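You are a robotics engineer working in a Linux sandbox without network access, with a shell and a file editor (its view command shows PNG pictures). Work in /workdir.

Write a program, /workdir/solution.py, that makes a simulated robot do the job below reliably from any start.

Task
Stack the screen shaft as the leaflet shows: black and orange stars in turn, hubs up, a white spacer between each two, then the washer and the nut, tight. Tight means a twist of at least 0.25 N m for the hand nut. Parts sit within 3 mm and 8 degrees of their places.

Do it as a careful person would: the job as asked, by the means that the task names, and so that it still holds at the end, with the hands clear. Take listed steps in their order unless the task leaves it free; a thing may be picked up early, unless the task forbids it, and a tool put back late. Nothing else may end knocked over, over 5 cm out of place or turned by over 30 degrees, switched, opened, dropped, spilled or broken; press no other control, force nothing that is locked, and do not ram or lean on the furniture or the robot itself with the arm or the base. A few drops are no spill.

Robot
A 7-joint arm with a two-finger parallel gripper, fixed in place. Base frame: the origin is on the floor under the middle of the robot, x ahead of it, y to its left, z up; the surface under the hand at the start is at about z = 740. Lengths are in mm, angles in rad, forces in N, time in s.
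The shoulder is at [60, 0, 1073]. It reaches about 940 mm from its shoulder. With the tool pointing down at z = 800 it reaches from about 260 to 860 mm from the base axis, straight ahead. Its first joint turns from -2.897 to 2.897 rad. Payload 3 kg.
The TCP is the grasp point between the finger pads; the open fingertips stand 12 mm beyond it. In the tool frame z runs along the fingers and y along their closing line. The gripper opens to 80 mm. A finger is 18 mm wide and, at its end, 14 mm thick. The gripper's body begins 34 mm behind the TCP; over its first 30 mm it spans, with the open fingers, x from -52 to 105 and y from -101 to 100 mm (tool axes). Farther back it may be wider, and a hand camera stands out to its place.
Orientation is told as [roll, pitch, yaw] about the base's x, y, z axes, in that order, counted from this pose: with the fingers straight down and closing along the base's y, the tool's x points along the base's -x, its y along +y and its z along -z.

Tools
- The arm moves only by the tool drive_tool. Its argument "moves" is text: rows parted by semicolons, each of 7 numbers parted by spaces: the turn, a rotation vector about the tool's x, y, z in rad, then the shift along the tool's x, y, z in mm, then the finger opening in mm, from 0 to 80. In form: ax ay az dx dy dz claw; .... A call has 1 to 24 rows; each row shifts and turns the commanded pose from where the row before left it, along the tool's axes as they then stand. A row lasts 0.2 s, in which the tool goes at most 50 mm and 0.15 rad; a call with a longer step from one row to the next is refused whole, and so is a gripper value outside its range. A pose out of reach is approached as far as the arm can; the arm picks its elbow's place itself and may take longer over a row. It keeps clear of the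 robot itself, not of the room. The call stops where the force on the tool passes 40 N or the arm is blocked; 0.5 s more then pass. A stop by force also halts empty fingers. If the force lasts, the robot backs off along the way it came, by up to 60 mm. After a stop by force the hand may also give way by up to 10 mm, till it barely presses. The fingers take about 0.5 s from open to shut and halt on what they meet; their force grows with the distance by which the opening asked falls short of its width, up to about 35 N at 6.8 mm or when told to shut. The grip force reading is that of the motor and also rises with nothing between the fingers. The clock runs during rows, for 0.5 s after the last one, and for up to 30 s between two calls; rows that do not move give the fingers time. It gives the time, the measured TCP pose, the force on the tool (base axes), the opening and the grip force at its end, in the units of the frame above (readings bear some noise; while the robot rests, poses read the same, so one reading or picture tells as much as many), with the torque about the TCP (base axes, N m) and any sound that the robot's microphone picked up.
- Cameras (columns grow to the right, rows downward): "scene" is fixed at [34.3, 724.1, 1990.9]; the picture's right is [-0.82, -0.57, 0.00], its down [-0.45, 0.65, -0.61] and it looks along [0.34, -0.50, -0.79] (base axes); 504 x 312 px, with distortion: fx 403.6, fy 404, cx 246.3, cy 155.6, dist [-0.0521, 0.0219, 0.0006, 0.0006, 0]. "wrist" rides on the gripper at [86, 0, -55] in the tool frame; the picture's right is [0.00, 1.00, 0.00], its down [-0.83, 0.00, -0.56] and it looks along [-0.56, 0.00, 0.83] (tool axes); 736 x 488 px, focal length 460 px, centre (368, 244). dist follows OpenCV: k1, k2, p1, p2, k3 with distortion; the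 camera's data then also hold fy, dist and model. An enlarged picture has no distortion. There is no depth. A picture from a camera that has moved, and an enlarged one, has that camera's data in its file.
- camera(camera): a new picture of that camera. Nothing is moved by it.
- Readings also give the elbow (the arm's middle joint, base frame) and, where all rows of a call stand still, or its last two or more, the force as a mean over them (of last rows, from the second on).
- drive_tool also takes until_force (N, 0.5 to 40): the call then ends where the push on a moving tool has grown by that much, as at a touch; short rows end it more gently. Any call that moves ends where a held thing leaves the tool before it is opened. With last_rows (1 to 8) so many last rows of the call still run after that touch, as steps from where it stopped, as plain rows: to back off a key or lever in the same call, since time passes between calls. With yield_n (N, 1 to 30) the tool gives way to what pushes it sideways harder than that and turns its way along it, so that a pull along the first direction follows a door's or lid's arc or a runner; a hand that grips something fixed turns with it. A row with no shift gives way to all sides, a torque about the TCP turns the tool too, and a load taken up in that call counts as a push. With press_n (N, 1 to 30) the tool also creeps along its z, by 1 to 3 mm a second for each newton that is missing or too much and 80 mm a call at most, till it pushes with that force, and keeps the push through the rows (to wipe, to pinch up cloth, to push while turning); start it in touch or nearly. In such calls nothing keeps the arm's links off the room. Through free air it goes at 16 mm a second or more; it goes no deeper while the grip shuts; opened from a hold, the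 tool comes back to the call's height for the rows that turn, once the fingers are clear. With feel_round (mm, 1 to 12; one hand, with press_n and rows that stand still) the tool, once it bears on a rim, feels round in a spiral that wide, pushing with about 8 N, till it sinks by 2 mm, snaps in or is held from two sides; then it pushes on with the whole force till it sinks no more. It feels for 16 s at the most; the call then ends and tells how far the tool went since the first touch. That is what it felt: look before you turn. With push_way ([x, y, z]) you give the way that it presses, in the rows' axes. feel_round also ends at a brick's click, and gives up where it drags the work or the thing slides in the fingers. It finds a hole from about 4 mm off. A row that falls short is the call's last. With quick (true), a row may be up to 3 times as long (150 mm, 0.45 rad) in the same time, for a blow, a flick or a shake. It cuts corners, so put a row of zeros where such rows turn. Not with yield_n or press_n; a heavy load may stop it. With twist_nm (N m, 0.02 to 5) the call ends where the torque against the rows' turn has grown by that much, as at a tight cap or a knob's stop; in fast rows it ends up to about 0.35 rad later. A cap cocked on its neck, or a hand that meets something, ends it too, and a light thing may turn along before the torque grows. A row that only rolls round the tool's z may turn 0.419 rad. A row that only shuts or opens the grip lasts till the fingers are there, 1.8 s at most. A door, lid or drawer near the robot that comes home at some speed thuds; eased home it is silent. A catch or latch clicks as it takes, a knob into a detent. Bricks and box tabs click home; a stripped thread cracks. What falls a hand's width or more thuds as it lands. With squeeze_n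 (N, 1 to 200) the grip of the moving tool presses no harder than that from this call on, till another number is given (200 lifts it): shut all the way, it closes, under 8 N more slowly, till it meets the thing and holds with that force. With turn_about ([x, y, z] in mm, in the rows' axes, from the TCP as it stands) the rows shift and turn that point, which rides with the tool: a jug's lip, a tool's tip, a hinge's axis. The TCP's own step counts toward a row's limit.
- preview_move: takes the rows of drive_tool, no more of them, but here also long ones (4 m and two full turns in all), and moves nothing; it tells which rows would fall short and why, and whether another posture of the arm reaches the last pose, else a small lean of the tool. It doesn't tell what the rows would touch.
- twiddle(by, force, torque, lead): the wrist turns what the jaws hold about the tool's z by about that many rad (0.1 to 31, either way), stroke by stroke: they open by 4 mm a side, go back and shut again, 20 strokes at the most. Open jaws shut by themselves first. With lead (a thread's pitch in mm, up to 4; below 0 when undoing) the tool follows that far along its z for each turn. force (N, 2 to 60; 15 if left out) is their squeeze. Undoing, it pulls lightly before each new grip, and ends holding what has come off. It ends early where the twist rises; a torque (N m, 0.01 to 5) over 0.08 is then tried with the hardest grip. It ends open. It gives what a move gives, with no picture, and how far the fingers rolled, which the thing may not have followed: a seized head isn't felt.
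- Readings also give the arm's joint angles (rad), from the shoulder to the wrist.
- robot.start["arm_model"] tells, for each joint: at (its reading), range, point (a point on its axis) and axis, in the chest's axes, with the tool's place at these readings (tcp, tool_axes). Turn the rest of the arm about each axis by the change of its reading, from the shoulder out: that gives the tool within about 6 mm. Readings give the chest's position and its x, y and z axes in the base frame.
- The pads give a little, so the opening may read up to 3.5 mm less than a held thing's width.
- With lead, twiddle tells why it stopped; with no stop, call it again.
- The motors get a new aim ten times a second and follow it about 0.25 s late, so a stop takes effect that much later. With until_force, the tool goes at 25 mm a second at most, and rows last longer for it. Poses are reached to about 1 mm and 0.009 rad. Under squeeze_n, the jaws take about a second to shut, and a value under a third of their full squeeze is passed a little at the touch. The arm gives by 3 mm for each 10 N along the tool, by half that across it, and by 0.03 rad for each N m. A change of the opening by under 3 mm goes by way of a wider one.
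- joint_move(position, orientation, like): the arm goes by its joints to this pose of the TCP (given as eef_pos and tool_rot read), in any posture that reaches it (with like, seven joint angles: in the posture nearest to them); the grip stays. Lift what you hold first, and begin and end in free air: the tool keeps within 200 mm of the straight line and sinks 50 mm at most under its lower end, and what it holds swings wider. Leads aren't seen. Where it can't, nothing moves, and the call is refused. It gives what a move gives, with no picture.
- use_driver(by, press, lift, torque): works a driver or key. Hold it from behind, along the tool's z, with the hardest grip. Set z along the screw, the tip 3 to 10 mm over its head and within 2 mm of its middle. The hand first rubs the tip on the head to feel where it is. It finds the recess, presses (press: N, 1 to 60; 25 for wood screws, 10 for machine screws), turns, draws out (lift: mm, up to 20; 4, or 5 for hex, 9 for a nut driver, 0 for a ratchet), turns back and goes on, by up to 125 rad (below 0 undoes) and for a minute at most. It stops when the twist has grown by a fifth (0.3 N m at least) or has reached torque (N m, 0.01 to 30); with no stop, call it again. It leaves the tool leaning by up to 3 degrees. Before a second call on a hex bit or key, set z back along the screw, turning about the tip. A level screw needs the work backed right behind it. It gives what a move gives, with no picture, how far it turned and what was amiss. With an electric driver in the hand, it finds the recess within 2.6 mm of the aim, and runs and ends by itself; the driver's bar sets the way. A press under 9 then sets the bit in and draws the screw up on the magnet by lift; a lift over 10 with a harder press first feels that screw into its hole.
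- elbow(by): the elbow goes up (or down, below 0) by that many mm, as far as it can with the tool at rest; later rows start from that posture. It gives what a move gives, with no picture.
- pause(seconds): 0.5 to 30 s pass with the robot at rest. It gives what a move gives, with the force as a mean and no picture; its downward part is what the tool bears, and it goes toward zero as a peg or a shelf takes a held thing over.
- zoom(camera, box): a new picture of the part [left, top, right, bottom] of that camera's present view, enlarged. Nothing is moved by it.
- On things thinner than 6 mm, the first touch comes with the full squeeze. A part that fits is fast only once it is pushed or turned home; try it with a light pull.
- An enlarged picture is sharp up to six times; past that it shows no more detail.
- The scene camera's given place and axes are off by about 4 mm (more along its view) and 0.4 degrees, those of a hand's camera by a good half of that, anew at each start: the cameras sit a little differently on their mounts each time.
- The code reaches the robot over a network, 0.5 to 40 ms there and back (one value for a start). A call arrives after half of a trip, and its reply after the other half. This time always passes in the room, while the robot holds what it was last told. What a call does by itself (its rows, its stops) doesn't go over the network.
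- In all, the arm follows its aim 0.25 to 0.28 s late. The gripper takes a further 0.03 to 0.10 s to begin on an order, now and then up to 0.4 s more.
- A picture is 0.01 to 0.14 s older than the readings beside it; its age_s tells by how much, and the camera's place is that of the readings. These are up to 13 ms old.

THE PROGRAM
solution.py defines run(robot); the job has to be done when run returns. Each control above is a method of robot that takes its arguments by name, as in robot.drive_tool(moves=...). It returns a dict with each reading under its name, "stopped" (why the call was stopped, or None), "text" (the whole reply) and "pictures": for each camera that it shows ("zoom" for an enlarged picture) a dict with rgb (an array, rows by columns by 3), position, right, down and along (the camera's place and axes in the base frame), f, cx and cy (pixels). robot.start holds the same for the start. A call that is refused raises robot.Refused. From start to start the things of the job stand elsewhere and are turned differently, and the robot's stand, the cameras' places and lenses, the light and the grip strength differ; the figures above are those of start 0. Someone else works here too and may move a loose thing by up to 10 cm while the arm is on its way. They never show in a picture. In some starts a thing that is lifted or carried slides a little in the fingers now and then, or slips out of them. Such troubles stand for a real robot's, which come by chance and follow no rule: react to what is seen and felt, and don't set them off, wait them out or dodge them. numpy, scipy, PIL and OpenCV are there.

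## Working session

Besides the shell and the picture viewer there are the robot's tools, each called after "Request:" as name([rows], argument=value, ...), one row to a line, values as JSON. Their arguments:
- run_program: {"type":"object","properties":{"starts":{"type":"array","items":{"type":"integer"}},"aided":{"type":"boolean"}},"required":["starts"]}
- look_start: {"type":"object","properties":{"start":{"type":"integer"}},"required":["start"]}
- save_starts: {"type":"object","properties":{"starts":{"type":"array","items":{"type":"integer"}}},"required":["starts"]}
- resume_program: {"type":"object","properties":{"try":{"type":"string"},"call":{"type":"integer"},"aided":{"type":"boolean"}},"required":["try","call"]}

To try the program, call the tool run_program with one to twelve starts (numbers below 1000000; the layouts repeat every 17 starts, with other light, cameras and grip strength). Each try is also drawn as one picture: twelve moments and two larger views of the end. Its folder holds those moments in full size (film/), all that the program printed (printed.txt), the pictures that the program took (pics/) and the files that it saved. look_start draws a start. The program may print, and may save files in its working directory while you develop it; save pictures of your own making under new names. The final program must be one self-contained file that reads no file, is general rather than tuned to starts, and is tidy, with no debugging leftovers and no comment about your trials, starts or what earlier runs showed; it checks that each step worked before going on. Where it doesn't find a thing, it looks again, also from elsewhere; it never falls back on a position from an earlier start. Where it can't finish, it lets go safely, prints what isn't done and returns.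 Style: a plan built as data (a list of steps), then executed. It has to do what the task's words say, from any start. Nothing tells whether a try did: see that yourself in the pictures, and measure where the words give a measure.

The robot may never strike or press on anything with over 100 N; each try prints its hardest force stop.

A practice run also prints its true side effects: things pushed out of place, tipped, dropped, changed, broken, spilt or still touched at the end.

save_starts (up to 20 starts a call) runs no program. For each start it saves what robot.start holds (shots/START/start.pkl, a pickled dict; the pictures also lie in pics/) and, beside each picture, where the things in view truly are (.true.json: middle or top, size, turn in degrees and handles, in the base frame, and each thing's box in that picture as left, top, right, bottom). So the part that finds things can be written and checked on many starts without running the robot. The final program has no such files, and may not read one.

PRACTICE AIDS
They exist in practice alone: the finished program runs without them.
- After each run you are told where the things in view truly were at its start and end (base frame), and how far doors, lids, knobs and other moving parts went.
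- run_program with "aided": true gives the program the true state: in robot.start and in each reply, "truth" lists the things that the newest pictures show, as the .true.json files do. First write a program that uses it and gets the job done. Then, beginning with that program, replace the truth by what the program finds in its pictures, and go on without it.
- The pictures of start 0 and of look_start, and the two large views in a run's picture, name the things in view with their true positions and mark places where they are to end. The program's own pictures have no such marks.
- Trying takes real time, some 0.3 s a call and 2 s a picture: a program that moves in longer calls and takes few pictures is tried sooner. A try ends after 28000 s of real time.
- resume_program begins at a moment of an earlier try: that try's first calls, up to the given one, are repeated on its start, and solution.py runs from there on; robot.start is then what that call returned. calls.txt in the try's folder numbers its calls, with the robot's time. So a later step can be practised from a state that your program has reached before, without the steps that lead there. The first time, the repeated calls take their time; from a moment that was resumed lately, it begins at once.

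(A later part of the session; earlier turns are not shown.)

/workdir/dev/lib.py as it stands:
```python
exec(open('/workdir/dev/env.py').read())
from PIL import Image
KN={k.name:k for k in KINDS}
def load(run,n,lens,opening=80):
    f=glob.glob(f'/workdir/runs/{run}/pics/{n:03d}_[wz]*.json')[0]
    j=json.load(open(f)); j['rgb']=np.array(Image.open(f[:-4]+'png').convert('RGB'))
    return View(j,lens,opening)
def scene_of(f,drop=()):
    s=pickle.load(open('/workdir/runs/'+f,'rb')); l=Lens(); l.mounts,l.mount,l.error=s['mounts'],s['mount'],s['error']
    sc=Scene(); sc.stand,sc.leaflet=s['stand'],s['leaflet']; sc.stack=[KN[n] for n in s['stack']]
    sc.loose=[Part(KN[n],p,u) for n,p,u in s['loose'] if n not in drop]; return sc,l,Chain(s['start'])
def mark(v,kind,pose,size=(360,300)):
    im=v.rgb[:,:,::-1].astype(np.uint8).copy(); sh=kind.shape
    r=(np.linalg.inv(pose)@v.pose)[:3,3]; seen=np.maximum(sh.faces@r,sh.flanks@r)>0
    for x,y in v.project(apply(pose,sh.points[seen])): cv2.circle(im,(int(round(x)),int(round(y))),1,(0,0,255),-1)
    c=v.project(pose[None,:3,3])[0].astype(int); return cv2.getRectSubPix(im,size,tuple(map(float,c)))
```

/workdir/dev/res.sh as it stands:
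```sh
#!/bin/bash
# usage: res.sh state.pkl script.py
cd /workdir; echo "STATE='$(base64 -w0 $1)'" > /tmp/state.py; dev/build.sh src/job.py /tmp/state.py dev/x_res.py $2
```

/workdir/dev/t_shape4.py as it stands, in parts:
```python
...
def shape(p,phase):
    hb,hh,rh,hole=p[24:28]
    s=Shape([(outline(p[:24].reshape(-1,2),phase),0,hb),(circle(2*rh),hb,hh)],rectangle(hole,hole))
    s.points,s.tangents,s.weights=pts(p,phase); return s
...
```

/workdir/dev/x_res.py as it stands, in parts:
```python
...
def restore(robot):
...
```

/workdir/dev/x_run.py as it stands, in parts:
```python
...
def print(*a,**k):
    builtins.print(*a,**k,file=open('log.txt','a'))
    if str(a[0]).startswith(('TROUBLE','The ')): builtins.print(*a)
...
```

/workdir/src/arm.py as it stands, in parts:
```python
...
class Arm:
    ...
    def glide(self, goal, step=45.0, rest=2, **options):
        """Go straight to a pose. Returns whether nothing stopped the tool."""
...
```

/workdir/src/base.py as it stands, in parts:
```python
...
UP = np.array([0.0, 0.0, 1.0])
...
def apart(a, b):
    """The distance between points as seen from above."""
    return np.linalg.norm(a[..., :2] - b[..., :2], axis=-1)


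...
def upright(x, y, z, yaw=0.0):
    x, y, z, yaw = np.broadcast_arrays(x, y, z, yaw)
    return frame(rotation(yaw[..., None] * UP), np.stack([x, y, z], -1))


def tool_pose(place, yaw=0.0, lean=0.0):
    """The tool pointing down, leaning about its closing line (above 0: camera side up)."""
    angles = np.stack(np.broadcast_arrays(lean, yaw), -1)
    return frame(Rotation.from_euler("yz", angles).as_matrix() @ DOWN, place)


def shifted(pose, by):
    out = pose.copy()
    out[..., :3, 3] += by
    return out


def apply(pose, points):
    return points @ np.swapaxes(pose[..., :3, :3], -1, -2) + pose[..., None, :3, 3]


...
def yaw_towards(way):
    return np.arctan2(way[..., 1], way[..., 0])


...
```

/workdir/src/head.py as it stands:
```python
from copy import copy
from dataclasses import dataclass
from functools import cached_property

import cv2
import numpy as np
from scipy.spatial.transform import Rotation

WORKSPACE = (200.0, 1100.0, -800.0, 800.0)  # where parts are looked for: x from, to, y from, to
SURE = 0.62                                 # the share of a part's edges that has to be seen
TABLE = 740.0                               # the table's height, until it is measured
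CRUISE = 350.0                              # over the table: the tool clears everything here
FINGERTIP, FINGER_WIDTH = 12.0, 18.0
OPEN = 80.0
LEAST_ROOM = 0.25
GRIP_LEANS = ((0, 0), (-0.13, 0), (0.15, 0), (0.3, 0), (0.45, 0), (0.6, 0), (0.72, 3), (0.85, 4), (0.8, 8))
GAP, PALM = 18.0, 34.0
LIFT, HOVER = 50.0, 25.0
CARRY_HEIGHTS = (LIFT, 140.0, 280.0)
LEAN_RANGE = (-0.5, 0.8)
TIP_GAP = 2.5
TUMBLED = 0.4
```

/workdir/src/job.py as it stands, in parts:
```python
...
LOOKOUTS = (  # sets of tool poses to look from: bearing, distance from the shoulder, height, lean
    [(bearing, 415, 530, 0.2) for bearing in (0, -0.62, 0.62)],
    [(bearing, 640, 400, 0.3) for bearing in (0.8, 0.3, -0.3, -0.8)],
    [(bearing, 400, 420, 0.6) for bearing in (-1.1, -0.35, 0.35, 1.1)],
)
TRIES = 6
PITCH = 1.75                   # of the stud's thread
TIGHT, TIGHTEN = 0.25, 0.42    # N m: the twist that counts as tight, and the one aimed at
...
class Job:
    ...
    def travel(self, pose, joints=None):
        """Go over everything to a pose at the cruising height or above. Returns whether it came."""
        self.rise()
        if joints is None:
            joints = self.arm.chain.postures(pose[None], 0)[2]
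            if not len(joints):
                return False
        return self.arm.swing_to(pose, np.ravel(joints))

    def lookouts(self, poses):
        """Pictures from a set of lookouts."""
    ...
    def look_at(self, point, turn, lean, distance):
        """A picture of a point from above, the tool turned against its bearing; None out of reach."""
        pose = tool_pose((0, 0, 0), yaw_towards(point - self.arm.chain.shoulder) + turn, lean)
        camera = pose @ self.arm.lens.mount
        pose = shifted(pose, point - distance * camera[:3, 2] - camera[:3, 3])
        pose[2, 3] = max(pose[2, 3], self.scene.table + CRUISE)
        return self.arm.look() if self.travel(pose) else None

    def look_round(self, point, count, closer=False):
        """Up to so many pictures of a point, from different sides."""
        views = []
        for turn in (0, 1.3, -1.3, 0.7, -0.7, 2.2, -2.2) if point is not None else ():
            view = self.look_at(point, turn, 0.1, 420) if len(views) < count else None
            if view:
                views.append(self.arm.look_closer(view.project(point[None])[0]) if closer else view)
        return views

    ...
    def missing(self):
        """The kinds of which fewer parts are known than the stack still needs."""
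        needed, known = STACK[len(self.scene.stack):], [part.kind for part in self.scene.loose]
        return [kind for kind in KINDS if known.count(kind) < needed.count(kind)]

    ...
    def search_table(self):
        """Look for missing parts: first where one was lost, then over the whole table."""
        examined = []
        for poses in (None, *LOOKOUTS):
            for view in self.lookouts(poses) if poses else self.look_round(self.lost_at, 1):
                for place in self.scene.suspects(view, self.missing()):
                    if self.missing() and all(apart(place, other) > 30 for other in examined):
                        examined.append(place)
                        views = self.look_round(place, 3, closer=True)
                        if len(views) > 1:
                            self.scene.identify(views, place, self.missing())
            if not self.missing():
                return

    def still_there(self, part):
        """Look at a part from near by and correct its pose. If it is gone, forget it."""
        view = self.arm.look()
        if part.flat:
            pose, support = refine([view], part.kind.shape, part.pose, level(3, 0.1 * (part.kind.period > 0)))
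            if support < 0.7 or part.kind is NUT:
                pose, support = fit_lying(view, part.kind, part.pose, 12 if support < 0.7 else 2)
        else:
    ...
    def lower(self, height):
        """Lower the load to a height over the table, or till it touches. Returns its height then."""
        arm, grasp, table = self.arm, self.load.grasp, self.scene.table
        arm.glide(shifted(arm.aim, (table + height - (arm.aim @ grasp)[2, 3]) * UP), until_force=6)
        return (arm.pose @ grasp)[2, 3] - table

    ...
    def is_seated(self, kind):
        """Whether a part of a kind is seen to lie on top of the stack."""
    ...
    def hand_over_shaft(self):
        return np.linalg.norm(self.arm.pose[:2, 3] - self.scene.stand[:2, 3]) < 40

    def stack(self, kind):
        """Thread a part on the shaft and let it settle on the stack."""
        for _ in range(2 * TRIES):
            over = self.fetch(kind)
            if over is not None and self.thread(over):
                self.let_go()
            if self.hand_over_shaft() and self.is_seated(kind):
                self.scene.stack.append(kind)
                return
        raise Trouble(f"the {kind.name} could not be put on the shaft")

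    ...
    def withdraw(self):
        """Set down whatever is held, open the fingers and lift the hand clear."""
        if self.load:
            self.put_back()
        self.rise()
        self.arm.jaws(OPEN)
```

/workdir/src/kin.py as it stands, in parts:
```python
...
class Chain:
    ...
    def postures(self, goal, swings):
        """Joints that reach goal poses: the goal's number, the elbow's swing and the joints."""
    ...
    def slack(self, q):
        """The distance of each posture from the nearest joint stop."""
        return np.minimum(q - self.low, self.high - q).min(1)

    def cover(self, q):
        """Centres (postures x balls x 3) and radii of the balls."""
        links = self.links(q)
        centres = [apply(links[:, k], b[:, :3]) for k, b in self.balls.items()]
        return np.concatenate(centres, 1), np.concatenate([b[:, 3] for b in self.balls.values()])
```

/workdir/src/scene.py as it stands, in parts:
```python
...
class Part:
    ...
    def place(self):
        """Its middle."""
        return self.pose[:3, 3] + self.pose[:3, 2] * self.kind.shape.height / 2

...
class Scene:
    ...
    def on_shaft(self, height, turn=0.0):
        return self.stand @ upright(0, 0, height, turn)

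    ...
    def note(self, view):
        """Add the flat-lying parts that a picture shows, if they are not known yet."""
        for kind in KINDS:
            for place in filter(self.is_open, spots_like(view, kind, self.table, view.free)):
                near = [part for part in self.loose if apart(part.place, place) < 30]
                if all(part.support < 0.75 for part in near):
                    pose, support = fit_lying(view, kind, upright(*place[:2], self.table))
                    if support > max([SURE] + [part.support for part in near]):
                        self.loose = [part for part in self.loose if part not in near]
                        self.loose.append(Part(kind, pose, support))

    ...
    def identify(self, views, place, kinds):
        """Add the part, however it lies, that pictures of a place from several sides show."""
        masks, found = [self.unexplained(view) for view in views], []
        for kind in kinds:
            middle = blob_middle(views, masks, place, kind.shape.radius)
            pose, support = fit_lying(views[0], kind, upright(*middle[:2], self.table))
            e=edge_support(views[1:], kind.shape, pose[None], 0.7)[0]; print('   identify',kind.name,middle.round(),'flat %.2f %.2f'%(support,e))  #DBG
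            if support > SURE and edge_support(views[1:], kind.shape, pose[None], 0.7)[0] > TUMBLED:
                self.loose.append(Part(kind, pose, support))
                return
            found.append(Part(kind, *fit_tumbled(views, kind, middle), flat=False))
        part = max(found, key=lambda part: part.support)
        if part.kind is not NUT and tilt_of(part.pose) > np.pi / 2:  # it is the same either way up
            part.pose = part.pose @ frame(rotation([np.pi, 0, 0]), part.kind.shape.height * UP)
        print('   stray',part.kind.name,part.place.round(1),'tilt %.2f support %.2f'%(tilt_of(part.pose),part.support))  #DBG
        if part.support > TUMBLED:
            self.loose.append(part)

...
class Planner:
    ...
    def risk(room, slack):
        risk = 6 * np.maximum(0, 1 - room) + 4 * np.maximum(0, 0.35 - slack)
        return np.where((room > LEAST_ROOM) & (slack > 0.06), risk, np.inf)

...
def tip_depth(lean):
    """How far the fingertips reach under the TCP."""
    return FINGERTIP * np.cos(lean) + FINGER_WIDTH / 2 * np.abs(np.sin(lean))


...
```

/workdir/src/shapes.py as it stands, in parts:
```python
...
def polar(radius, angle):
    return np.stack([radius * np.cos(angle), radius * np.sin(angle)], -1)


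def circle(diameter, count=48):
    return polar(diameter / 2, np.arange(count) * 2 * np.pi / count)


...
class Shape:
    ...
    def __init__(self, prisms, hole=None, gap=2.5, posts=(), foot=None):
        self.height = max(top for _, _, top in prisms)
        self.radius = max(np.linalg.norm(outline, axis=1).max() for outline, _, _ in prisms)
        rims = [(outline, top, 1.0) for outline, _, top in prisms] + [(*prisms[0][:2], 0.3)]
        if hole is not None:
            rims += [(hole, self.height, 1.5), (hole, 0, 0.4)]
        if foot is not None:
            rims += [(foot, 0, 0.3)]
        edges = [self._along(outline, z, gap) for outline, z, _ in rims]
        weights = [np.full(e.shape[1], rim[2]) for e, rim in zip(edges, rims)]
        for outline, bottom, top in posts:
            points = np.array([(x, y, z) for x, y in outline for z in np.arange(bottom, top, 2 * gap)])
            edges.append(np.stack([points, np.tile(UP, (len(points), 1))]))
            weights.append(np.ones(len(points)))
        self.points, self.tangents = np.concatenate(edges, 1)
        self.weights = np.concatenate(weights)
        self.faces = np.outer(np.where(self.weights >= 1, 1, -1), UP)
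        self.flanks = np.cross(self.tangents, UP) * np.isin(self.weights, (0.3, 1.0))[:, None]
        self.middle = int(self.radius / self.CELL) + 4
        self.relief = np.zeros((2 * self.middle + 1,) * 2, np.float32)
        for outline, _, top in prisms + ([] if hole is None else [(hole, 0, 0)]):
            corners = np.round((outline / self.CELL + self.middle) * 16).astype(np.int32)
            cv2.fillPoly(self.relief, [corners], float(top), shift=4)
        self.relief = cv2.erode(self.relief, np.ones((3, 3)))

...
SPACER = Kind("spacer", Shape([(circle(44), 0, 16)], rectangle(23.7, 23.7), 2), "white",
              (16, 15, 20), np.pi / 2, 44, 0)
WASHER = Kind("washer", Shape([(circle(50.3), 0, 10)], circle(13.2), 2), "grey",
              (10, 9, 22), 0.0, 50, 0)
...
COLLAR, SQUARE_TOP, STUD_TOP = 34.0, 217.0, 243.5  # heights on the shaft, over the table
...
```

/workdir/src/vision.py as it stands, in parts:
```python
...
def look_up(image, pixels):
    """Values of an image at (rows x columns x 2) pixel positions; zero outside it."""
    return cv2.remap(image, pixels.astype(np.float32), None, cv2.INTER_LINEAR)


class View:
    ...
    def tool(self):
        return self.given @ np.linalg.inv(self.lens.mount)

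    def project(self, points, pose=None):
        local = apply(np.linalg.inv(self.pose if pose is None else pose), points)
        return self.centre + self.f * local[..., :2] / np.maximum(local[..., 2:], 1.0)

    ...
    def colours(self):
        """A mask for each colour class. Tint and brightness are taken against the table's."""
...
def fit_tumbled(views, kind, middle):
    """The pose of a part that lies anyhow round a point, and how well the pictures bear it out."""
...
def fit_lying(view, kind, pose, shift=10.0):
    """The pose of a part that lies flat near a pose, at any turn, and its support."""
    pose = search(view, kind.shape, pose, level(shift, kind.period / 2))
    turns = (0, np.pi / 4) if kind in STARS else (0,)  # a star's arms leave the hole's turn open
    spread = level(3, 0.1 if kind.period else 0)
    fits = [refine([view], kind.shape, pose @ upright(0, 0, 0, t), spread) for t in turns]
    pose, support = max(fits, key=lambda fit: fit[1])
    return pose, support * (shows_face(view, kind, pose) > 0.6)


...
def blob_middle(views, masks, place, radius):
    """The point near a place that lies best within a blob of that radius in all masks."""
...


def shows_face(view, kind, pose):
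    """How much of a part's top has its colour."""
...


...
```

```bash
cd /workdir; grep -h -B2 "SLIP" runs/*/log.txt | grep -v "^--" | cut -c1-170 | tail -60; grep -c "look .* 0.0 " runs/03*/log.txt | grep -v ":0"
```

```text
   t 89.8 [852.5, 25.1, 808.6] err [0.0, 0.0, 0.0, 0.0, 0.0, 0.0] F [0.1, 1.2, 0.5] T [0.01, 0.02, 0.0] w 0.2 stopped in row 2: the held thing left the tool; the commande
The washer slipped from the fingers.
   SLIP 89.8 [852.5, 25.1, 808.6] 0.2 27.3 stopped in row 2: the held thing left the tool; the commanded pose is now the measured one leg 0
   t 178.4 [563.6, -127.9, 1036.6] err [0.0, 0.0, 0.0, 0.0, 0.0, 0.0] F [0.9, -0.5, -0.9] T [-0.02, -0.03, -0.02] w 0.3 stopped in row 5: the held thing left the tool; th
The black star slipped from the fingers.
   SLIP 178.4 [563.6, -127.9, 1036.6] 0.3 27.6 stopped in row 5: the held thing left the tool; the commanded pose is now the measured one leg 3
   pick nut dz 0.3 False 39.0 [-0.6, 0.3, 0.0] 458.2
The nut slipped from the fingers.
   SLIP 459.2 [516.5, 551.9, 807.4] 29.2 0.0 None leg 0
   t 61.5 [568.2, 261.8, 803.6] err [0.0, 0.0, 0.0, 0.0, 0.0, 0.0] F [-0.5, 0.0, -0.3] T [0.0, -0.03, 0.01] w 0.0 stopped in row 6: the held thing left the tool; the comm
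The washer slipped from the fingers.
   SLIP 61.5 [568.2, 261.8, 803.6] 0.0 33.3 stopped in row 6: the held thing left the tool; the commanded pose is now the measured one leg 2
   t 224.7 [681.6, -216.0, 804.2] err [0.0, 0.0, 0.0, 0.0, 0.0, 0.0] F [0.2, 0.5, -0.3] T [-0.01, -0.02, -0.04] w 0.1 stopped in row 2: the held thing left the tool; the 
The spacer slipped from the fingers.
   SLIP 224.7 [681.6, -216.0, 804.2] 0.1 33.4 stopped in row 2: the held thing left the tool; the commanded pose is now the measured one leg 0
   t 413.9 [573.0, 281.1, 805.6] err [0.0, 0.0, 0.0, 0.0, 0.0, 0.0] F [2.4, -4.4, 2.2] T [0.42, 0.2, -0.02] w 0.0 stopped in row 4: the held thing left the tool; the comm
The washer slipped from the fingers.
   SLIP 413.9 [573.0, 281.1, 805.6] 0.0 17.7 stopped in row 4: the held thing left the tool; the commanded pose is now the measured one leg 1
runs/032_start19/log.txt:2
runs/032_start20/log.txt:1
runs/032_start22/log.txt:1
runs/032_start23/log.txt:1
runs/032_start26/log.txt:1
runs/032_start27/log.txt:1
runs/032_start30/log.txt:1
runs/032_start32/log.txt:1
runs/032_start33/log.txt:1
```

```bash
cd /workdir; for f in runs/026*/log.txt runs/032*/log.txt; do grep -B1 -A3 "look .* 0\.[0-4][0-9]* " $f | grep -E "fetch|bring|identify|look " | cut -c1-60 | tr '\n' '|' | sed "s#^#$f #"; echo; done | grep -v "^$" | cut -c1-330
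```

```text
runs/026_start10/log.txt    look black star [-13.6   3.3] 0.0 414.7|
runs/026_start15/log.txt    look washer [-6.8 11.2] 0.0 409.1|   look washer [-0.4  8.5] 0.83 417.5|
runs/026_start5/log.txt    look spacer [ 9.9 11.4] 0.0 229.7|
runs/026_start6/log.txt    look black star [3.4 8.5] 0.0 246.2|
runs/026_start9/log.txt   bring out spacer [ 828. -437.] room 2.83 slack 0.37 swing |   look spacer [-3.7  8.5] 0.0 81.7|  bring out spacer [ 863. -329.] room 1.22 slack 0.27 swing |   look spacer [-2.   1.3] 0.0 90.7|  bring out spacer [ 861. -328.] room 1.21 slack 0.27 swing |
runs/032_start19/log.txt   fetch spacer [ 333. -390.] room 7.74 slack 0.56 swing 0 co|   look spacer [0.2 3.1] 0.0 270.5|   identify spacer [ 332. -390.  744.] flat 0.99 0.68|  fetch spacer [ 333. -387.] room 7.69 slack 0.55 swing 0 co|  fetch spacer [ 655. -529.] room 7.38 slack 0.50 swing 0 co|   look spacer [-3.3 -9.8] 0.0 36
runs/032_start20/log.txt   bring out spacer [ 866. -344.] room 1.10 slack 0.19 swing |   look spacer [-1.6  1.7] 0.0 169.1|
runs/032_start22/log.txt   fetch black star [448. 202.] room 3.13 slack 0.43 swing 0 |   look black star [14.2  4.2] 0.0 170.8|   identify black star [529. 244. 744.] flat 0.89 0.53|  fetch black star [531. 245.] room 3.25 slack 0.74 swing 0 |
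runs/032_start23/log.txt   fetch black star [450.  11.] room 1.96 slack 0.28 swing 0 |   look black star [-8.7 -6.1] 0.0 129.2|   identify black star [392.  68. 744.] flat 0.94 0.59|  fetch black star [702. 123.] room 2.16 slack 1.03 swing 0 |
runs/032_start26/log.txt   bring out spacer [ 827. -436.] room 2.99 slack 0.39 swing |   look spacer [-9.8  1. ] 0.0 80.0|   identify spacer [ 740. -390.  746.] flat 0.99 0.69|  bring out spacer [ 862. -328.] room 1.52 slack 0.17 swing |
runs/032_start27/log.txt   fetch spacer [ 762. -282.] room 3.74 slack 0.69 swing 0 co|   look spacer [17.1  8.3] 0.0 218.3|   identify spacer [ 806. -260.  746.] flat 0.99 0.73|  fetch spacer [ 809. -260.] room 3.50 slack 0.45 swing 0 co|
runs/032_start30/log.txt   fetch spacer [ 715. -298.] room 4.15 slack 0.82 swing 0 co|   look spacer [16.2  1.7] 0.0 250.9|   identify spacer [ 776. -307.  744.] flat 0.99 0.68|  fetch spacer [ 780. -305.] room 2.64 slack 0.64 swing 0 co|
runs/032_start32/log.txt   fetch black star [ 652. -337.] room 6.39 slack 0.96 swing |   look black star [-10.5   5.5] 0.0 389.3|   identify black star [ 630. -273.  744.] flat 0.88 0.60|  fetch black star [ 629. -273.] room 6.03 slack 1.08 swing |
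runs/032_start33/log.txt   fetch black star [442.  93.] room 1.82 slack 0.29 swing 0 |   look black star [-7.  10.4] 0.0 102.7|   identify black star [395.  72. 744.] flat 0.95 0.61|  fetch black star [396.  71.] room 2.88 slack 0.13 swing 0 |
```

```bash
cd /workdir; cat > /tmp/t.py <<'E'
exec(open("/workdir/dev/lib.py").read())
res={'black star':[], 'spacer':[]}
for d in sorted(glob.glob('runs/032_*')+glob.glob('runs/026_*')):
    run=d.split('/')[1]
    try: sc,l,ch=scene_of(run+'/state00.pkl')
    except Exception as e: continue
    fs=sorted(glob.glob(d+'/pics/*_wrist.png'))[1:40]
    for f in fs:
        v=load(run,int(f.split('/')[-1][:3]),l,62)
        log=np.log(cv2.GaussianBlur(v.rgb,(0,0),.7)+5); light=log.mean(2)
        g=v.colours['table']
        if g.sum()<500: continue
        light-=np.percentile(light[g>0],60)
        local=cv2.GaussianBlur(light*g,(0,0),25)/(cv2.GaussianBlur(g,(0,0),25)+1e-3)
        for p in sc.loose:
            if p.kind.name in res:
                px=v.project(apply(p.pose,np.c_[circle(38),np.full(48,p.kind.shape.height)]))[None]
                if look_up(v.free,px).min()<1 or look_up(v.colours['grey'],px).mean()<0.7: continue
                if p.kind is BLACK and v.tool[2,3]<830 and apart(v.tool[:3,3],p.place)>10: continue
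                a=look_up(light,px)[0]; b=a-np.minimum(0,look_up(local,px)[0])
                res[p.kind.name].append((np.median(a),np.median(b),run,f[-13:-10],round(v.tool[2,3])))
for k,r in res.items():
    a=np.array([x[:2] for x in r]); print(k,len(a)); print(np.percentile(a,[0,1,5,25,50,75,95,99,100],axis=0).T)
print(sorted(res['black star'],key=lambda x:-x[1])[:8]); print(sorted(res['spacer'],key=lambda x:x[1])[:8])
E
python /tmp/t.py | sed 's/np.float32//g'
```

```text
black star 477
[[-2.22 -1.8  -1.17 -0.74 -0.54 -0.44 -0.31 -0.06  0.09]
 [-0.82 -0.5  -0.36 -0.22 -0.11  0.17  0.46  0.73  1.3 ]]
spacer 650
[[-2.4  -1.09  0.17  0.52  0.6   0.66  0.74  0.79  0.91]
 [-1.02 -0.47  0.61  0.7   0.73  0.79  0.95  1.05  1.11]]
[((-0.21023513), (1.29951), '032_start20', '039', 885), ((-0.4274611), (1.0842624), '032_start27', '081', 807), ((-0.44336647), (0.8719556), '026_start14', '157', 806), ((-0.42805937), (0.87114793), '032_start27', '185', 807), ((-0.86140156), (0.7424674), '026_start13', '084', 807), ((-0.6939523), (0.72050846), '026_start14', '063', 808), ((-0.87414515), (0.7099395), '026_start5', '083', 805), ((-0.84613085), (0.6765912), '026_start10', '105', 807)]
[((-1.2077565), (-1.0154228), '032_start19', '090', 1036), ((-1.1227853), (-0.94974446), '032_start17', '162', 1035), ((-1.5486598), (-0.8895412), '026_start7', '153', 1038), ((-0.9454786), (-0.8316964), '032_start23', '109', 1035), ((-1.316296), (-0.8283906), '026_start14', '073', 1036), ((-1.0599797), (-0.7761056), '026_start5', '093', 1035), ((-0.6493573), (-0.4952095), '032_start19', '182', 1034), ((-0.60859823), (-0.43438157), '026_start6', '093', 1037)]
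```

```bash
cd /workdir; grep -h "stray\|identify" runs/029*/*.txt runs/03[01]*/*.txt | cut -c1-110 | sort | uniq | head -50; cat dev/x_tip.py dev/x_res.py
```

```text
   identify black star [440. 100. 744.] flat 0.96 0.59
   identify orange star [546. 446. 754.] flat 0.29 0.19
   identify orange star [554. 455. 754.] flat 0.31 0.21
   identify orange star [566. 459. 744.] flat 0.96 0.68
   identify spacer [ 402. -262.  744.] flat 0.99 0.71
   identify spacer [ 468. -432.  754.] flat 0.50 0.32
   identify spacer [ 494. -214.  766.] flat 0.51 0.28
   identify spacer [ 650. -308.  746.] flat 0.99 0.70
   stray nut [300.1 337.4 761.2] tilt 1.57 support 0.57
   stray nut [368.7 206.7 760.9] tilt 1.57 support 0.48
   stray nut [383.1 201.2 751.4] tilt 3.12 support 0.58
   stray nut [392.6 197.4 761. ] tilt 1.57 support 0.54
   stray orange star [542.4 446.1 765.3] tilt 0.21 support 0.65
   stray orange star [552.7 454.5 762.8] tilt 0.18 support 0.62
   stray spacer [ 469.8 -425.4  756.2] tilt 0.35 support 0.75
   stray spacer [ 489.8 -218.3  761.9] tilt 0.01 support 0.71
VERBOSE=False
def tip(job,part,rng=(-0.55,0.8),pose=None):
    """dev: pretend that a part is upside down, so that 'righting' it stands it on its side"""
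    global LEAN_RANGE,askew
    keep=LEAN_RANGE,askew; LEAN_RANGE=rng; askew=lambda t:20*t
    if pose is None:
        v=job.look_at(part.place,0,0,400); pose,s=fit_lying(v,part.kind,part.pose)
    part.pose=pose@upright(0,0,part.kind.shape.height)@frame(rotation([np.pi,0,0]),[0,0,0]); part.flat=False
    job.still_there=lambda p:True
    pl=job.planner(part); grip=pl.grip(((0.8,4),),8) if abs(pose[2,2])>0.9 else pl.any_grip(); way=pl.to_table(grip,job.free_spots(part))
    spot=way.poses[-1]@np.linalg.inv(grip.poses[-1])@part.pose
    print('tip',part.kind.name,grip.dbg,way.dbg,'tilt',tilt_of(spot))
    job.shift(part,grip,way); del job.still_there; LEAN_RANGE,askew=keep
    p=Part(part.kind,spot,flat=False); job.scene.loose.append(p); return p
def shots(job,p,name):
    out=[]
    for turn,lean in ((0,0.15),(1.6,0.0),(-1.6,0.0),(0,-0.3)):
        v=job.look_at(p,turn,lean,400)
        if v is not None: out.append((v,job.arm.look_closer(v.project(p[None])[0])))
    pickle.dump([[dict(rgb=v.rgb.astype(np.uint8),position=v.given[:3,3],right=v.given[:3,0],down=v.given[:3,1],along=v.given[:3,2],f=v.f,cx=v.centre[0]+.5,cy=v.centre[1]+.5) for v in vs] for vs in out],open(name+'.pkl','wb'))
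import pickle,base64,time
np.set_printoptions(suppress=True)
def restore(robot):
    s=pickle.loads(base64.b64decode(STATE))
    robot.start.update(s['start']); robot.start['pictures']={'wrist':{'rgb':np.zeros((488,736,3))}}
    job=Job(robot); sc=job.scene; KN={k.name:k for k in KINDS}
    sc.stand,sc.leaflet=s['stand'],s['leaflet']
    sc.loose=[Part(KN[n],p,u) for n,p,u in s['loose']]; sc.stack=[KN[n] for n in s['stack']]
    l=job.arm.lens; l.mounts,l.mount,l.error=s['mounts'],s['mount'],s['error']
    job.arm.claw=0 if robot.start['grip_force']>20 else s['claw']
    return job
def save(job,name):
    sc=job.scene
    pickle.dump(dict(stand=sc.stand,leaflet=sc.leaflet,loose=[(p.kind.name,p.pose,p.support) for p in sc.loose],stack=[k.name for k in sc.stack],
      mounts=job.arm.lens.mounts,mount=job.arm.lens.mount,error=job.arm.lens.error,aim=job.arm.aim,claw=job.arm.claw,time=job.arm.reply['time'],
      start={k:job.arm.robot.start[k] for k in ('arm_model','chest position','chest axes')}),open(name+'.pkl','wb'))
```

```bash
cd /workdir; cat > /tmp/t.py <<'E'
exec(open("/workdir/dev/lib.py").read())
sc,l,ch=scene_of('032_start20/state00.pkl')
def pose_for(point,turn,lean,distance):
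    pose = tool_pose((0, 0, 0), yaw_towards(point - ch.shoulder) + turn, lean)
    camera = pose @ l.mount
    pose = shifted(pose, point - distance * camera[:3, 2] - camera[:3, 3])
    z=pose[2,3]; pose[2, 3] = max(pose[2, 3], sc.table + CRUISE); return pose,z
for r in (300,400,780,850,900,950):
    p=np.r_[ch.shoulder[:2]+polar(r,-0.7),750]
    for lean,dist in ((0.1,420),(0.1,470),(-0.15,580)):
        s=''
        for turn in (0,1.3,-1.3,0.7,-0.7,2.2,-2.2,0.4,-0.4):
            pose,z=pose_for(p,turn,lean,dist); q=ch.postures(pose[None],0)[2]
            s+=' %.1f:%s'%(turn,'%.2f'%ch.slack(q)[0] if len(q) else '--  ')
        print(r,lean,dist,round(z),s)
# max reach of the fingertip
for lean in (0.6,0.72,0.85,1.0,1.1):
    rs=np.arange(860,930,2); g=tool_pose(np.c_[ch.shoulder[0]+rs,0*rs,0*rs+740+2.5+tip_depth(lean)],np.pi+0*rs,lean+0*rs)
    n,sw,q=ch.postures(g,0); ok=ch.slack(q)>0.06
    c,rad=ch.cover(q); 
    print(lean,rs[n[ok]].max() if ok.any() else None,rs[n].max(),(c[...,2]-rad-740).min().round(1))
print(ch.low,ch.high)
E
python /tmp/t.py
```

```text
300 0.1 420 1056  0.0:0.13 1.3:0.27 -1.3:0.27 0.7:0.17 -0.7:0.17 2.2:0.44 -2.2:-0.23 0.4:0.15 -0.4:0.15
300 0.1 470 1100  0.0:0.14 1.3:0.30 -1.3:0.30 0.7:0.18 -0.7:0.18 2.2:0.51 -2.2:-0.19 0.4:0.15 -0.4:0.15
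300 -0.15 580 1134  0.0:-0.11 1.3:0.61 -1.3:-0.22 0.7:0.27 -0.7:0.08 2.2:0.94 -2.2:0.08 0.4:0.19 -0.4:0.19
400 0.1 420 1056  0.0:0.31 1.3:0.50 -1.3:0.50 0.7:0.37 -0.7:0.37 2.2:0.72 -2.2:-0.29 0.4:0.33 -0.4:0.33
400 0.1 470 1100  0.0:0.29 1.3:0.52 -1.3:0.49 0.7:0.36 -0.7:0.36 2.2:0.79 -2.2:-0.26 0.4:0.31 -0.4:0.31
400 -0.15 580 1134  0.0:-0.08 1.3:0.77 -1.3:-0.05 0.7:0.32 -0.7:0.32 2.2:1.01 -2.2:-0.00 0.4:0.18 -0.4:0.18
780 0.1 420 1056  0.0:1.32 1.3:0.73 -1.3:0.65 0.7:1.19 -0.7:1.19 2.2:--   -2.2:--   0.4:1.29 -0.4:1.29
780 0.1 470 1100  0.0:1.41 1.3:0.72 -1.3:0.62 0.7:1.27 -0.7:1.27 2.2:--   -2.2:--   0.4:1.37 -0.4:1.37
780 -0.15 580 1134  0.0:0.73 1.3:--   -1.3:--   0.7:1.14 -0.7:0.94 2.2:--   -2.2:--   0.4:0.87 -0.4:0.87
850 0.1 420 1056  0.0:0.82 1.3:--   -1.3:--   0.7:--   -0.7:--   2.2:--   -2.2:--   0.4:0.70 -0.4:0.70
850 0.1 470 1100  0.0:1.01 1.3:--   -1.3:--   0.7:0.64 -0.7:0.63 2.2:--   -2.2:--   0.4:0.91 -0.4:0.91
850 -0.15 580 1134  0.0:0.95 1.3:--   -1.3:--   0.7:1.41 -0.7:1.00 2.2:--   -2.2:--   0.4:1.10 -0.4:1.10
900 0.1 420 1056  0.0:--   1.3:--   -1.3:--   0.7:--   -0.7:--   2.2:--   -2.2:--   0.4:--   -0.4:--  
900 0.1 470 1100  0.0:--   1.3:--   -1.3:--   0.7:--   -0.7:--   2.2:--   -2.2:--   0.4:--   -0.4:--  
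900 -0.15 580 1134  0.0:1.13 1.3:--   -1.3:--   0.7:1.28 -0.7:1.03 2.2:--   -2.2:--   0.4:1.29 -0.4:1.29
950 0.1 420 1056  0.0:--   1.3:--   -1.3:--   0.7:--   -0.7:--   2.2:--   -2.2:--   0.4:--   -0.4:--  
950 0.1 470 1100  0.0:--   1.3:--   -1.3:--   0.7:--   -0.7:--   2.2:--   -2.2:--   0.4:--   -0.4:--  
950 -0.15 580 1134  0.0:1.33 1.3:--   -1.3:--   0.7:0.94 -0.7:0.93 2.2:--   -2.2:--   0.4:1.41 -0.4:1.41
0.6 882 882 25.4
0.72 888 888 17.8
0.85 890 890 9.1
1.0 884 886 -1.5
1.1 874 878 -22.4
[-2.86 -1.73 -2.86  0.1  -2.86 -0.58 -3.65] [2.86 1.73 2.86 3.04 2.86 3.12 2.08]
```

```bash
cd /workdir; cp -r src bak/src_033; python - <<'E'
import re
def sub(f,a,b):
    s=open(f).read(); assert s.count(a)==1,(f,a,s.count(a)); open(f,'w').write(s.replace(a,b))
V,S,J='src/vision.py','src/scene.py','src/job.py'
sub(V,'''    pose, support = max(fits, key=lambda fit: fit[1])
    return pose, support * (shows_face(view, kind, pose) > 0.6)
''','''    return max(fits, key=lambda fit: fit[1])


def find_lying(view, kind, place):
    """As fit_lying, for a part that is not known yet: its top has to show its colour too."""
    pose, support = fit_lying(view, kind, upright(*place))
    return pose, support * (shows_face(view, kind, pose) > 0.6)
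''')
sub(S,"fit_lying(view, kind, upright(*place[:2], self.table))","find_lying(view, kind, (*place[:2], self.table))")
sub(S,'''            middle = blob_middle(views, masks, place, kind.shape.radius)
            pose, support = fit_lying(views[0], kind, upright(*middle[:2], self.table))
''','''            middle = blob_middle(views, masks, place, kind.shape.radius)
            around = middle + np.c_[circle(2 * kind.shape.radius + 30), np.zeros(48)]
            if look_up(masks[0], views[0].project(around)[None]).mean() > 0.55:
                continue
            pose, support = find_lying(views[0], kind, (*middle[:2], self.table))
''')
sub(S,'''            found.append(Part(kind, *fit_tumbled(views, kind, middle), flat=False))
        part = max(found, key=lambda part: part.support)
        if part.kind''','''            found.append(Part(kind, *fit_tumbled(views, kind, middle), flat=False))
        if found:
            self.note_tumbled(max(found, key=lambda part: part.support))

    def note_tumbled(self, part):
        if part.kind''')
sub(J,'''            joints = self.arm.chain.postures(pose[None], 0)[2]
            if not len(joints):
                return False
''','''            joints = self.arm.chain.postures(pose[None], 0)[2]
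            if not len(joints) or self.arm.chain.slack(joints)[0] < LEAST_SLACK:
                return False
''')
sub(S,"(slack > 0.06)","(slack > LEAST_SLACK)")
sub('src/head.py',"LEAST_ROOM = 0.25\n","LEAST_ROOM = 0.25\nLEAST_SLACK = 0.06\n")
sub(J,'''        for turn in (0, 1.3, -1.3, 0.7, -0.7, 2.2, -2.2) if point is not None else ():
            view = self.look_at(point, turn, 0.1, 420) if len(views) < count else None
''','''        for side in SIDES if point is not None else ():
            view = self.look_at(point, *side) if len(views) < count else None
''')
sub(J,'''TRIES = 6
''','''SIDES = (  # to look at a point from: the tool's turn, its lean, the camera's distance
    [(turn, 0.1, 430) for turn in (0, 1.3, -1.3, 0.7, -0.7, 2.2, -2.2)]
    + [(turn, -0.15, 580) for turn in (0.7, -0.7, 0)])
TRIES = 6
''')
sub(J,'''            if not self.missing():
                return

    def still_there''','''            if not self.missing():
                return

    def search_shaft(self, kind):
        """Look whether a part has caught on the end of the shaft's square."""
        middle = self.scene.on_shaft(SQUARE_TOP + kind.shape.height / 2)[:3, 3]
        views = self.look_round(middle, 3, closer=True)
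        self.scene.note_tumbled(Part(kind, *fit_tumbled(views, kind, middle), flat=False))

    def still_there''')
sub(J,'''            if self.hand_over_shaft() and self.is_seated(kind):
                self.scene.stack.append(kind)
                return
''','''            if self.hand_over_shaft():
                if self.is_seated(kind):
                    self.scene.stack.append(kind)
                    return
                self.search_shaft(kind)
''')
E
cat > dev/x_hang.py <<'E'
VERBOSE=False
def run(robot):
    job=restore(robot); arm=job.arm; sc=job.scene
    job.overview=job.lookouts(LOOKOUTS[0])
    job.search_shaft(BLACK); job.search_shaft(SPACER); job.search_shaft(WASHER)
    real=job.thread
    def bad(over,turn):
        job.thread=real
        arm.glide(shifted(over@upright(1,1,0,turn),(8-HOVER)*UP)@np.linalg.inv(job.load.grasp))
        print('hang',job.lower(SQUARE_TOP+6)); return True
    for kind,turn in ((BLACK,0.5),(SPACER,0.6),(ORANGE,-0.3)):
        job.thread=lambda over:bad(over,turn)
        try: job.stack(kind)
        except Trouble as e: print('TROUBLE',e); break
    job.withdraw()
E
dev/res.sh runs/026_start8/state01.pkl dev/x_hang.py
```

```text
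(no output)
```

Request:
resume_program(try="026_start8", call=45)

```text
start 8: the program ran to its end; ended at 877 s after 481 calls; force stops 0; side effects: none; picture: runs/033_start8/film.png
truly, at the start (base frame, mm): screen star middle [519.0, 130.0, 752.0], turned -105.0 degrees; star spacer middle [686.0, -198.0, 748.0], turned -100.0 degrees; screen star middle [539.0, -218.0, 752.0], turned -86.0 degrees; star spacer middle [758.0, -272.0, 748.0], turned -119.0 degrees; screen star middle [540.0, -425.0, 752.0], turned -137.0 degrees; star spacer middle [663.0, -284.0, 748.0], turned -61.0 degrees; screen star middle [575.0, 328.0, 752.0], turned -105.0 degrees; star spacer middle [756.0, -474.0, 748.0], turned -84.0 degrees; screen star middle [755.0, 160.0, 752.0], turned -178.0 degrees; end washer middle [767.0, 15.0, 745.0], turned -110.0 degrees; hand nut middle [803.0, 314.0, 750.0], turned -69.0 degrees
truly, at the end (base frame, mm): screen star middle [640.0, -51.0, 786.0], turned -90.0 degrees; screen star middle [633.0, -47.0, 983.0], turned -85.0 degrees; star spacer middle [758.0, -272.0, 748.0], turned -119.0 degrees; screen star middle [540.0, -425.0, 752.0], turned -137.0 degrees; star spacer middle [663.0, -284.0, 748.0], turned -61.0 degrees; screen star middle [519.0, 258.0, 752.0], turned -105.0 degrees; star spacer middle [756.0, -474.0, 748.0], turned -84.0 degrees; screen star middle [755.0, 160.0, 752.0], turned -178.0 degrees; end washer middle [423.0, 376.0, 745.0], turned -67.0 degrees; hand nut middle [494.0, 444.0, 750.0], turned -45.0 degrees
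 1.09 swing 0 cost 0.00 yaw 1.45 lean 0.00 over 138 of 682 carry room 1.00 slack 0.45 cost 2.94  817.0
   look orange star [-7.4  0.1] 0.96 627.2
   pick orange star dz -0.4 False 44.3 [1.0, 0.0, 0.2] 632.8
   thread orange star None [  0.7  -1.6 256.8] 187 [0.2, -0.3, 1.1]
   thread orange star {'press_n': 6, 'yield_n': 2} [  0.1  -1.3 256.5] 187 [0.6, -0.2, 2.1]
   thread orange star {'press_n': 6, 'yield_n': 2} [  0.1  -1.5 256.3] 187 [0.9, 0.5, 1.4]
   thread orange star None [  0.6   0.3 256.9] 188 [0.0, 0.6, 2.7]
   thread orange star {'press_n': 6, 'yield_n': 2} [  1.    0.5 256.5] 188 [0.1, 0.4, 2.3]
   thread orange star {'press_n': 6, 'yield_n': 2} [  0.4   0.8 256.5] 188 [2.0, 0.3, 1.8]
   thread orange star None [  0.4   0.2 257.2] 188 [0.7, -0.4, 1.8]
   thread orange star {'press_n': 6, 'yield_n': 2} [  0.7   0.1 256.2] 188 [1.1, -0.1, 1.5]
   t 680.0 [638.5, -47.4, 1021.5] err [-1.0, 3.1, -0.4, 1.1, 5.3, -19.0] F [-2.9, 1.3, 9.2] T [0.01, 0.05, -0.03] w 44.3 None ['the tool went since the first touch: [0.2, 3.0, -0.2]']
   thread orange star {'press_n': 8, 'feel_round': 3} [ -0.4   3.3 256. ] 188 [0.5, 0.5, 3.0]
  fetch orange star [576. 337.] room 7.25 slack 1.07 swing 0 cost 0.00 yaw 1.46 lean 0.00 over 138 of 680 carry room 1.00 slack 0.45 cost 2.94  817.0
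   look orange star [-10.3  -2.1] 0.97 698.7
  fetch orange star [566. 335.] room 7.45 slack 1.03 swing 0 cost 0.00 yaw 1.30 lean 0.00 over 138 of 675 carry room 1.00 slack 0.45 cost 2.93  817.0
   look orange star [-10.8  -2.4] 0.08 707.5
   identify orange star [519. 259. 744.] flat 0.96 0.67
  bring out orange star [633. -49.] room 1.87 slack 1.01 swing 0 cost 0.11 yaw -0.25 lean 0.00 [443.  30.]
   look orange star [0. 0.] 0.41 729.4
   identify orange star [758. -52. 744.] flat 0.13 0.01
   stray orange star [751.4 -52.7 750. ] tilt 0.12 support 0.05
   identify orange star [ 755. -132.  744.] flat 0.00 0.01
   stray orange star [ 762.9 -127.5  750. ] tilt 0.16 support 0.03
   identify orange star [698. -22. 744.] flat 0.00 0.06
   stray orange star [693.3 -13.5 756.4] tilt 0.49 support 0.09
   identify orange star [ 738. -175.  744.] flat 0.00 0.01
   stray orange star [ 730.8 -165.9  757.4] tilt 0.52 support 0.02
   identify orange star [710.  38. 744.] flat 0.00 0.04
   stray orange star [706.1  45.  752.3] tilt 0.76 support 0.05
   identify orange star [680.  50. 744.] flat 0.00 0.03
   stray orange star [665.9  47.4 751.2] tilt 0.58 support 0.06
TROUBLE not found: orange star
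```

```bash
cd /workdir; head -60 runs/033_start8/printed.txt | cut -c1-170
```

```text
   stray black star [630.2 -54.5 960.7] tilt 0.31 support 0.07
   stray spacer [638.7 -51.9 965. ] tilt 1.41 support 0.23
   stray washer [643.2 -50.  959. ] tilt 1.39 support 0.19
  fetch black star [519. 130.] room 3.55 slack 0.56 swing 0 cost 0.00 yaw 1.13 lean 0.00 over 0 of 453 carry room 1.00 slack 0.49 cost 1.41  817.0
   pick black star dz -0.8 False 44.8 [0.0, -0.8, -0.6] 172.6
   t 174.5 [519.5, 130.5, 816.8] err [0.0, 0.0, 0.0, 0.0, 0.0, 0.0] F [-0.1, 0.3, 0.6] T [0.02, -0.02, -0.01] w 0.0 stopped in row 2: the held thing left the tool; the co
The black star slipped from the fingers.
   SLIP 174.5 [519.5, 130.5, 816.8] 0.0 20.4 stopped in row 2: the held thing left the tool; the commanded pose is now the measured one leg 0
   identify black star [519. 132. 746.] flat 0.96 0.63
  fetch black star [519. 132.] room 3.64 slack 0.56 swing 0 cost 0.00 yaw 1.16 lean 0.00 over 0 of 455 carry room 1.00 slack 0.49 cost 1.41  817.0
   pick black star dz 0.4 False 44.3 [-0.6, 0.1, -1.0] 204.7
hang 223.19592722849757
   t 215.3 [639.5, -48.7, 990.6] err [-0.8, -0.3, 0.4, 0.6, 1.3, -0.1] F [-1.0, 0.3, -0.4] T [0.03, -0.02, -0.01] w 63.6 None ['heard: thud']
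  fetch spacer [ 686. -199.] room 1.56 slack 0.86 swing 0 cost 0.91 yaw -0.70 lean 0.30 over 34 of 499 carry room 1.04 slack 0.90 cost 1.68  807.0
   pick spacer dz 0.3 False 42.9 [-0.5, 0.1, 0.1] 232.6
hang 223.24965732630028
  fetch orange star [ 538. -219.] room 3.39 slack 0.73 swing 0 cost 0.00 yaw 0.43 lean 0.00 over 0 of 475 carry room 1.00 slack 0.56 cost 1.41  817.0
   pick orange star dz -0.6 False 45.2 [-0.3, 0.3, 0.1] 257.8
   t 259.6 [538.9, -218.8, 818.4] err [0.0, 0.0, 0.0, 0.0, 0.0, 0.0] F [-1.1, -1.0, -0.1] T [-0.04, 0.0, 0.01] w 0.0 stopped in row 2: the held thing left the tool; the c
The orange star slipped from the fingers.
   SLIP 259.6 [538.9, -218.8, 818.4] 0.0 14.0 stopped in row 2: the held thing left the tool; the commanded pose is now the measured one leg 0
   identify orange star [ 536. -216.  744.] flat 0.95 0.68
  fetch orange star [ 535. -216.] room 3.45 slack 0.71 swing 0 cost 0.00 yaw 0.29 lean 0.00 over 0 of 471 carry room 1.00 slack 0.56 cost 1.41  817.0
   pick orange star dz 1.0 False 44.8 [-0.3, -0.1, 1.9] 289.6
hang 232.58515100073453
   seat orange star [-0.1  0.1  2.1] 0.2 0.46
   seat orange star [ 0.3 -0.5  1.1] 0.23 0.19
   seat orange star [1.  0.2 4.8] 0.27 0.71
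   stray orange star [633.4 -48.9 983.5] tilt 0.23 support 0.61
  fetch orange star [575. 328.] room 7.13 slack 1.04 swing 0 cost 0.00 yaw 1.32 lean 0.00 over 138 of 671 carry room 1.00 slack 0.45 cost 2.93  817.0
   pick orange star dz 0.6 False 45.4 [0.1, 0.4, 1.2] 336.7
   thread orange star None [  0.4  -0.3 255.7] 186 [0.9, 0.6, 1.3]
   thread orange star {'press_n': 6, 'yield_n': 2} [  0.7  -0.1 256. ] 186 [0.4, 0.0, 1.9]
   thread orange star {'press_n': 6, 'yield_n': 2} [  0.3  -0.2 255.9] 186 [0.8, -0.2, 1.9]
   thread orange star None [  1.3  -0.5 256.4] 188 [0.2, -0.3, 2.0]
   thread orange star {'press_n': 6, 'yield_n': 2} [  1.   -1.1 256. ] 188 [1.2, 0.3, 2.0]
   thread orange star {'press_n': 6, 'yield_n': 2} [  0.6  -0.7 255.9] 188 [1.0, 0.0, 1.9]
   thread orange star None [  1.4  -0.7 256.9] 188 [1.0, -0.7, 3.4]
   thread orange star {'press_n': 6, 'yield_n': 2} [  1.   -0.8 256.7] 188 [-0.4, 0.2, 1.3]
   t 388.0 [639.3, -48.7, 1021.3] err [-0.7, 2.4, -0.4, -7.0, 3.0, 12.3] F [-1.5, -1.1, 7.7] T [-0.13, 0.04, 0.0] w 45.5 None ['the tool went since the first touch: [-0.9
   thread orange star {'press_n': 8, 'feel_round': 3} [  0.3   2.2 256.8] 188 [0.8, 0.0, 3.0]
  fetch orange star [575. 329.] room 7.13 slack 1.05 swing 0 cost 0.00 yaw 1.31 lean 0.00 over 138 of 672 carry room 1.00 slack 0.45 cost 2.93  817.0
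   pick orange star dz -0.6 False 45.3 [1.1, -0.4, -0.1] 413.9
   thread orange star None [  0.1  -1.5 256.4] 187 [0.2, 0.7, 2.3]
   thread orange star {'press_n': 6, 'yield_n': 2} [ -0.1  -1.  255.5] 187 [-0.4, -0.1, 2.3]
   thread orange star {'press_n': 6, 'yield_n': 2} [ -0.1  -1.2 255.5] 187 [1.0, -0.5, 2.2]
   thread orange star None [  1.8   0.8 257.2] 188 [0.8, -0.9, 3.0]
   thread orange star {'press_n': 6, 'yield_n': 2} [  0.2   0.7 256.5] 188 [0.5, 0.4, 1.1]
   thread orange star {'press_n': 6, 'yield_n': 2} [  1.    1.  256.9] 188 [0.2, 0.5, 2.9]
   thread orange star None [  1.   -0.2 257.4] 188 [0.2, 0.1, 2.2]
   thread orange star {'press_n': 6, 'yield_n': 2} [  0.7   0.1 257.1] 188 [0.7, -0.2, 2.3]
   t 461.6 [639.2, -47.5, 1021.4] err [-1.5, 3.1, -0.7, -5.0, 10.0, 8.2] F [-0.3, -1.4, 7.8] T [-0.11, -0.05, -0.01] w 45.4 None ['the tool went since the first touch: [-
   thread orange star {'press_n': 8, 'feel_round': 3} [ -1.1   2.7 256.6] 188 [1.9, -0.4, 2.2]
   held orange star [0.1 0.  2.1] [ 0.   0.  -2.8] 0.9 45.3
  fetch orange star [578. 331.] room 7.09 slack 1.06 swing 0 cost 0.00 yaw 1.29 lean 0.00 over 138 of 675 carry room 1.00 slack 0.45 cost 2.93  817.0
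   pick orange star dz 0.9 False 45.3 [0.8, -0.6, -0.5] 486.1
   thread orange star None [  1.3  -1.2 256. ] 186 [0.2, 0.6, 2.1]
   thread orange star {'press_n': 6, 'yield_n': 2} [  1.4  -1.3 255.6] 186 [0.1, 0.1, 1.4]
   thread orange star {'press_n': 6, 'yield_n': 2} [  1.   -1.3 255.5] 186 [0.2, -0.2, 1.3]
   thread orange star None [  0.5  -0.4 256.3] 187 [0.2, 0.4, 1.5]
```

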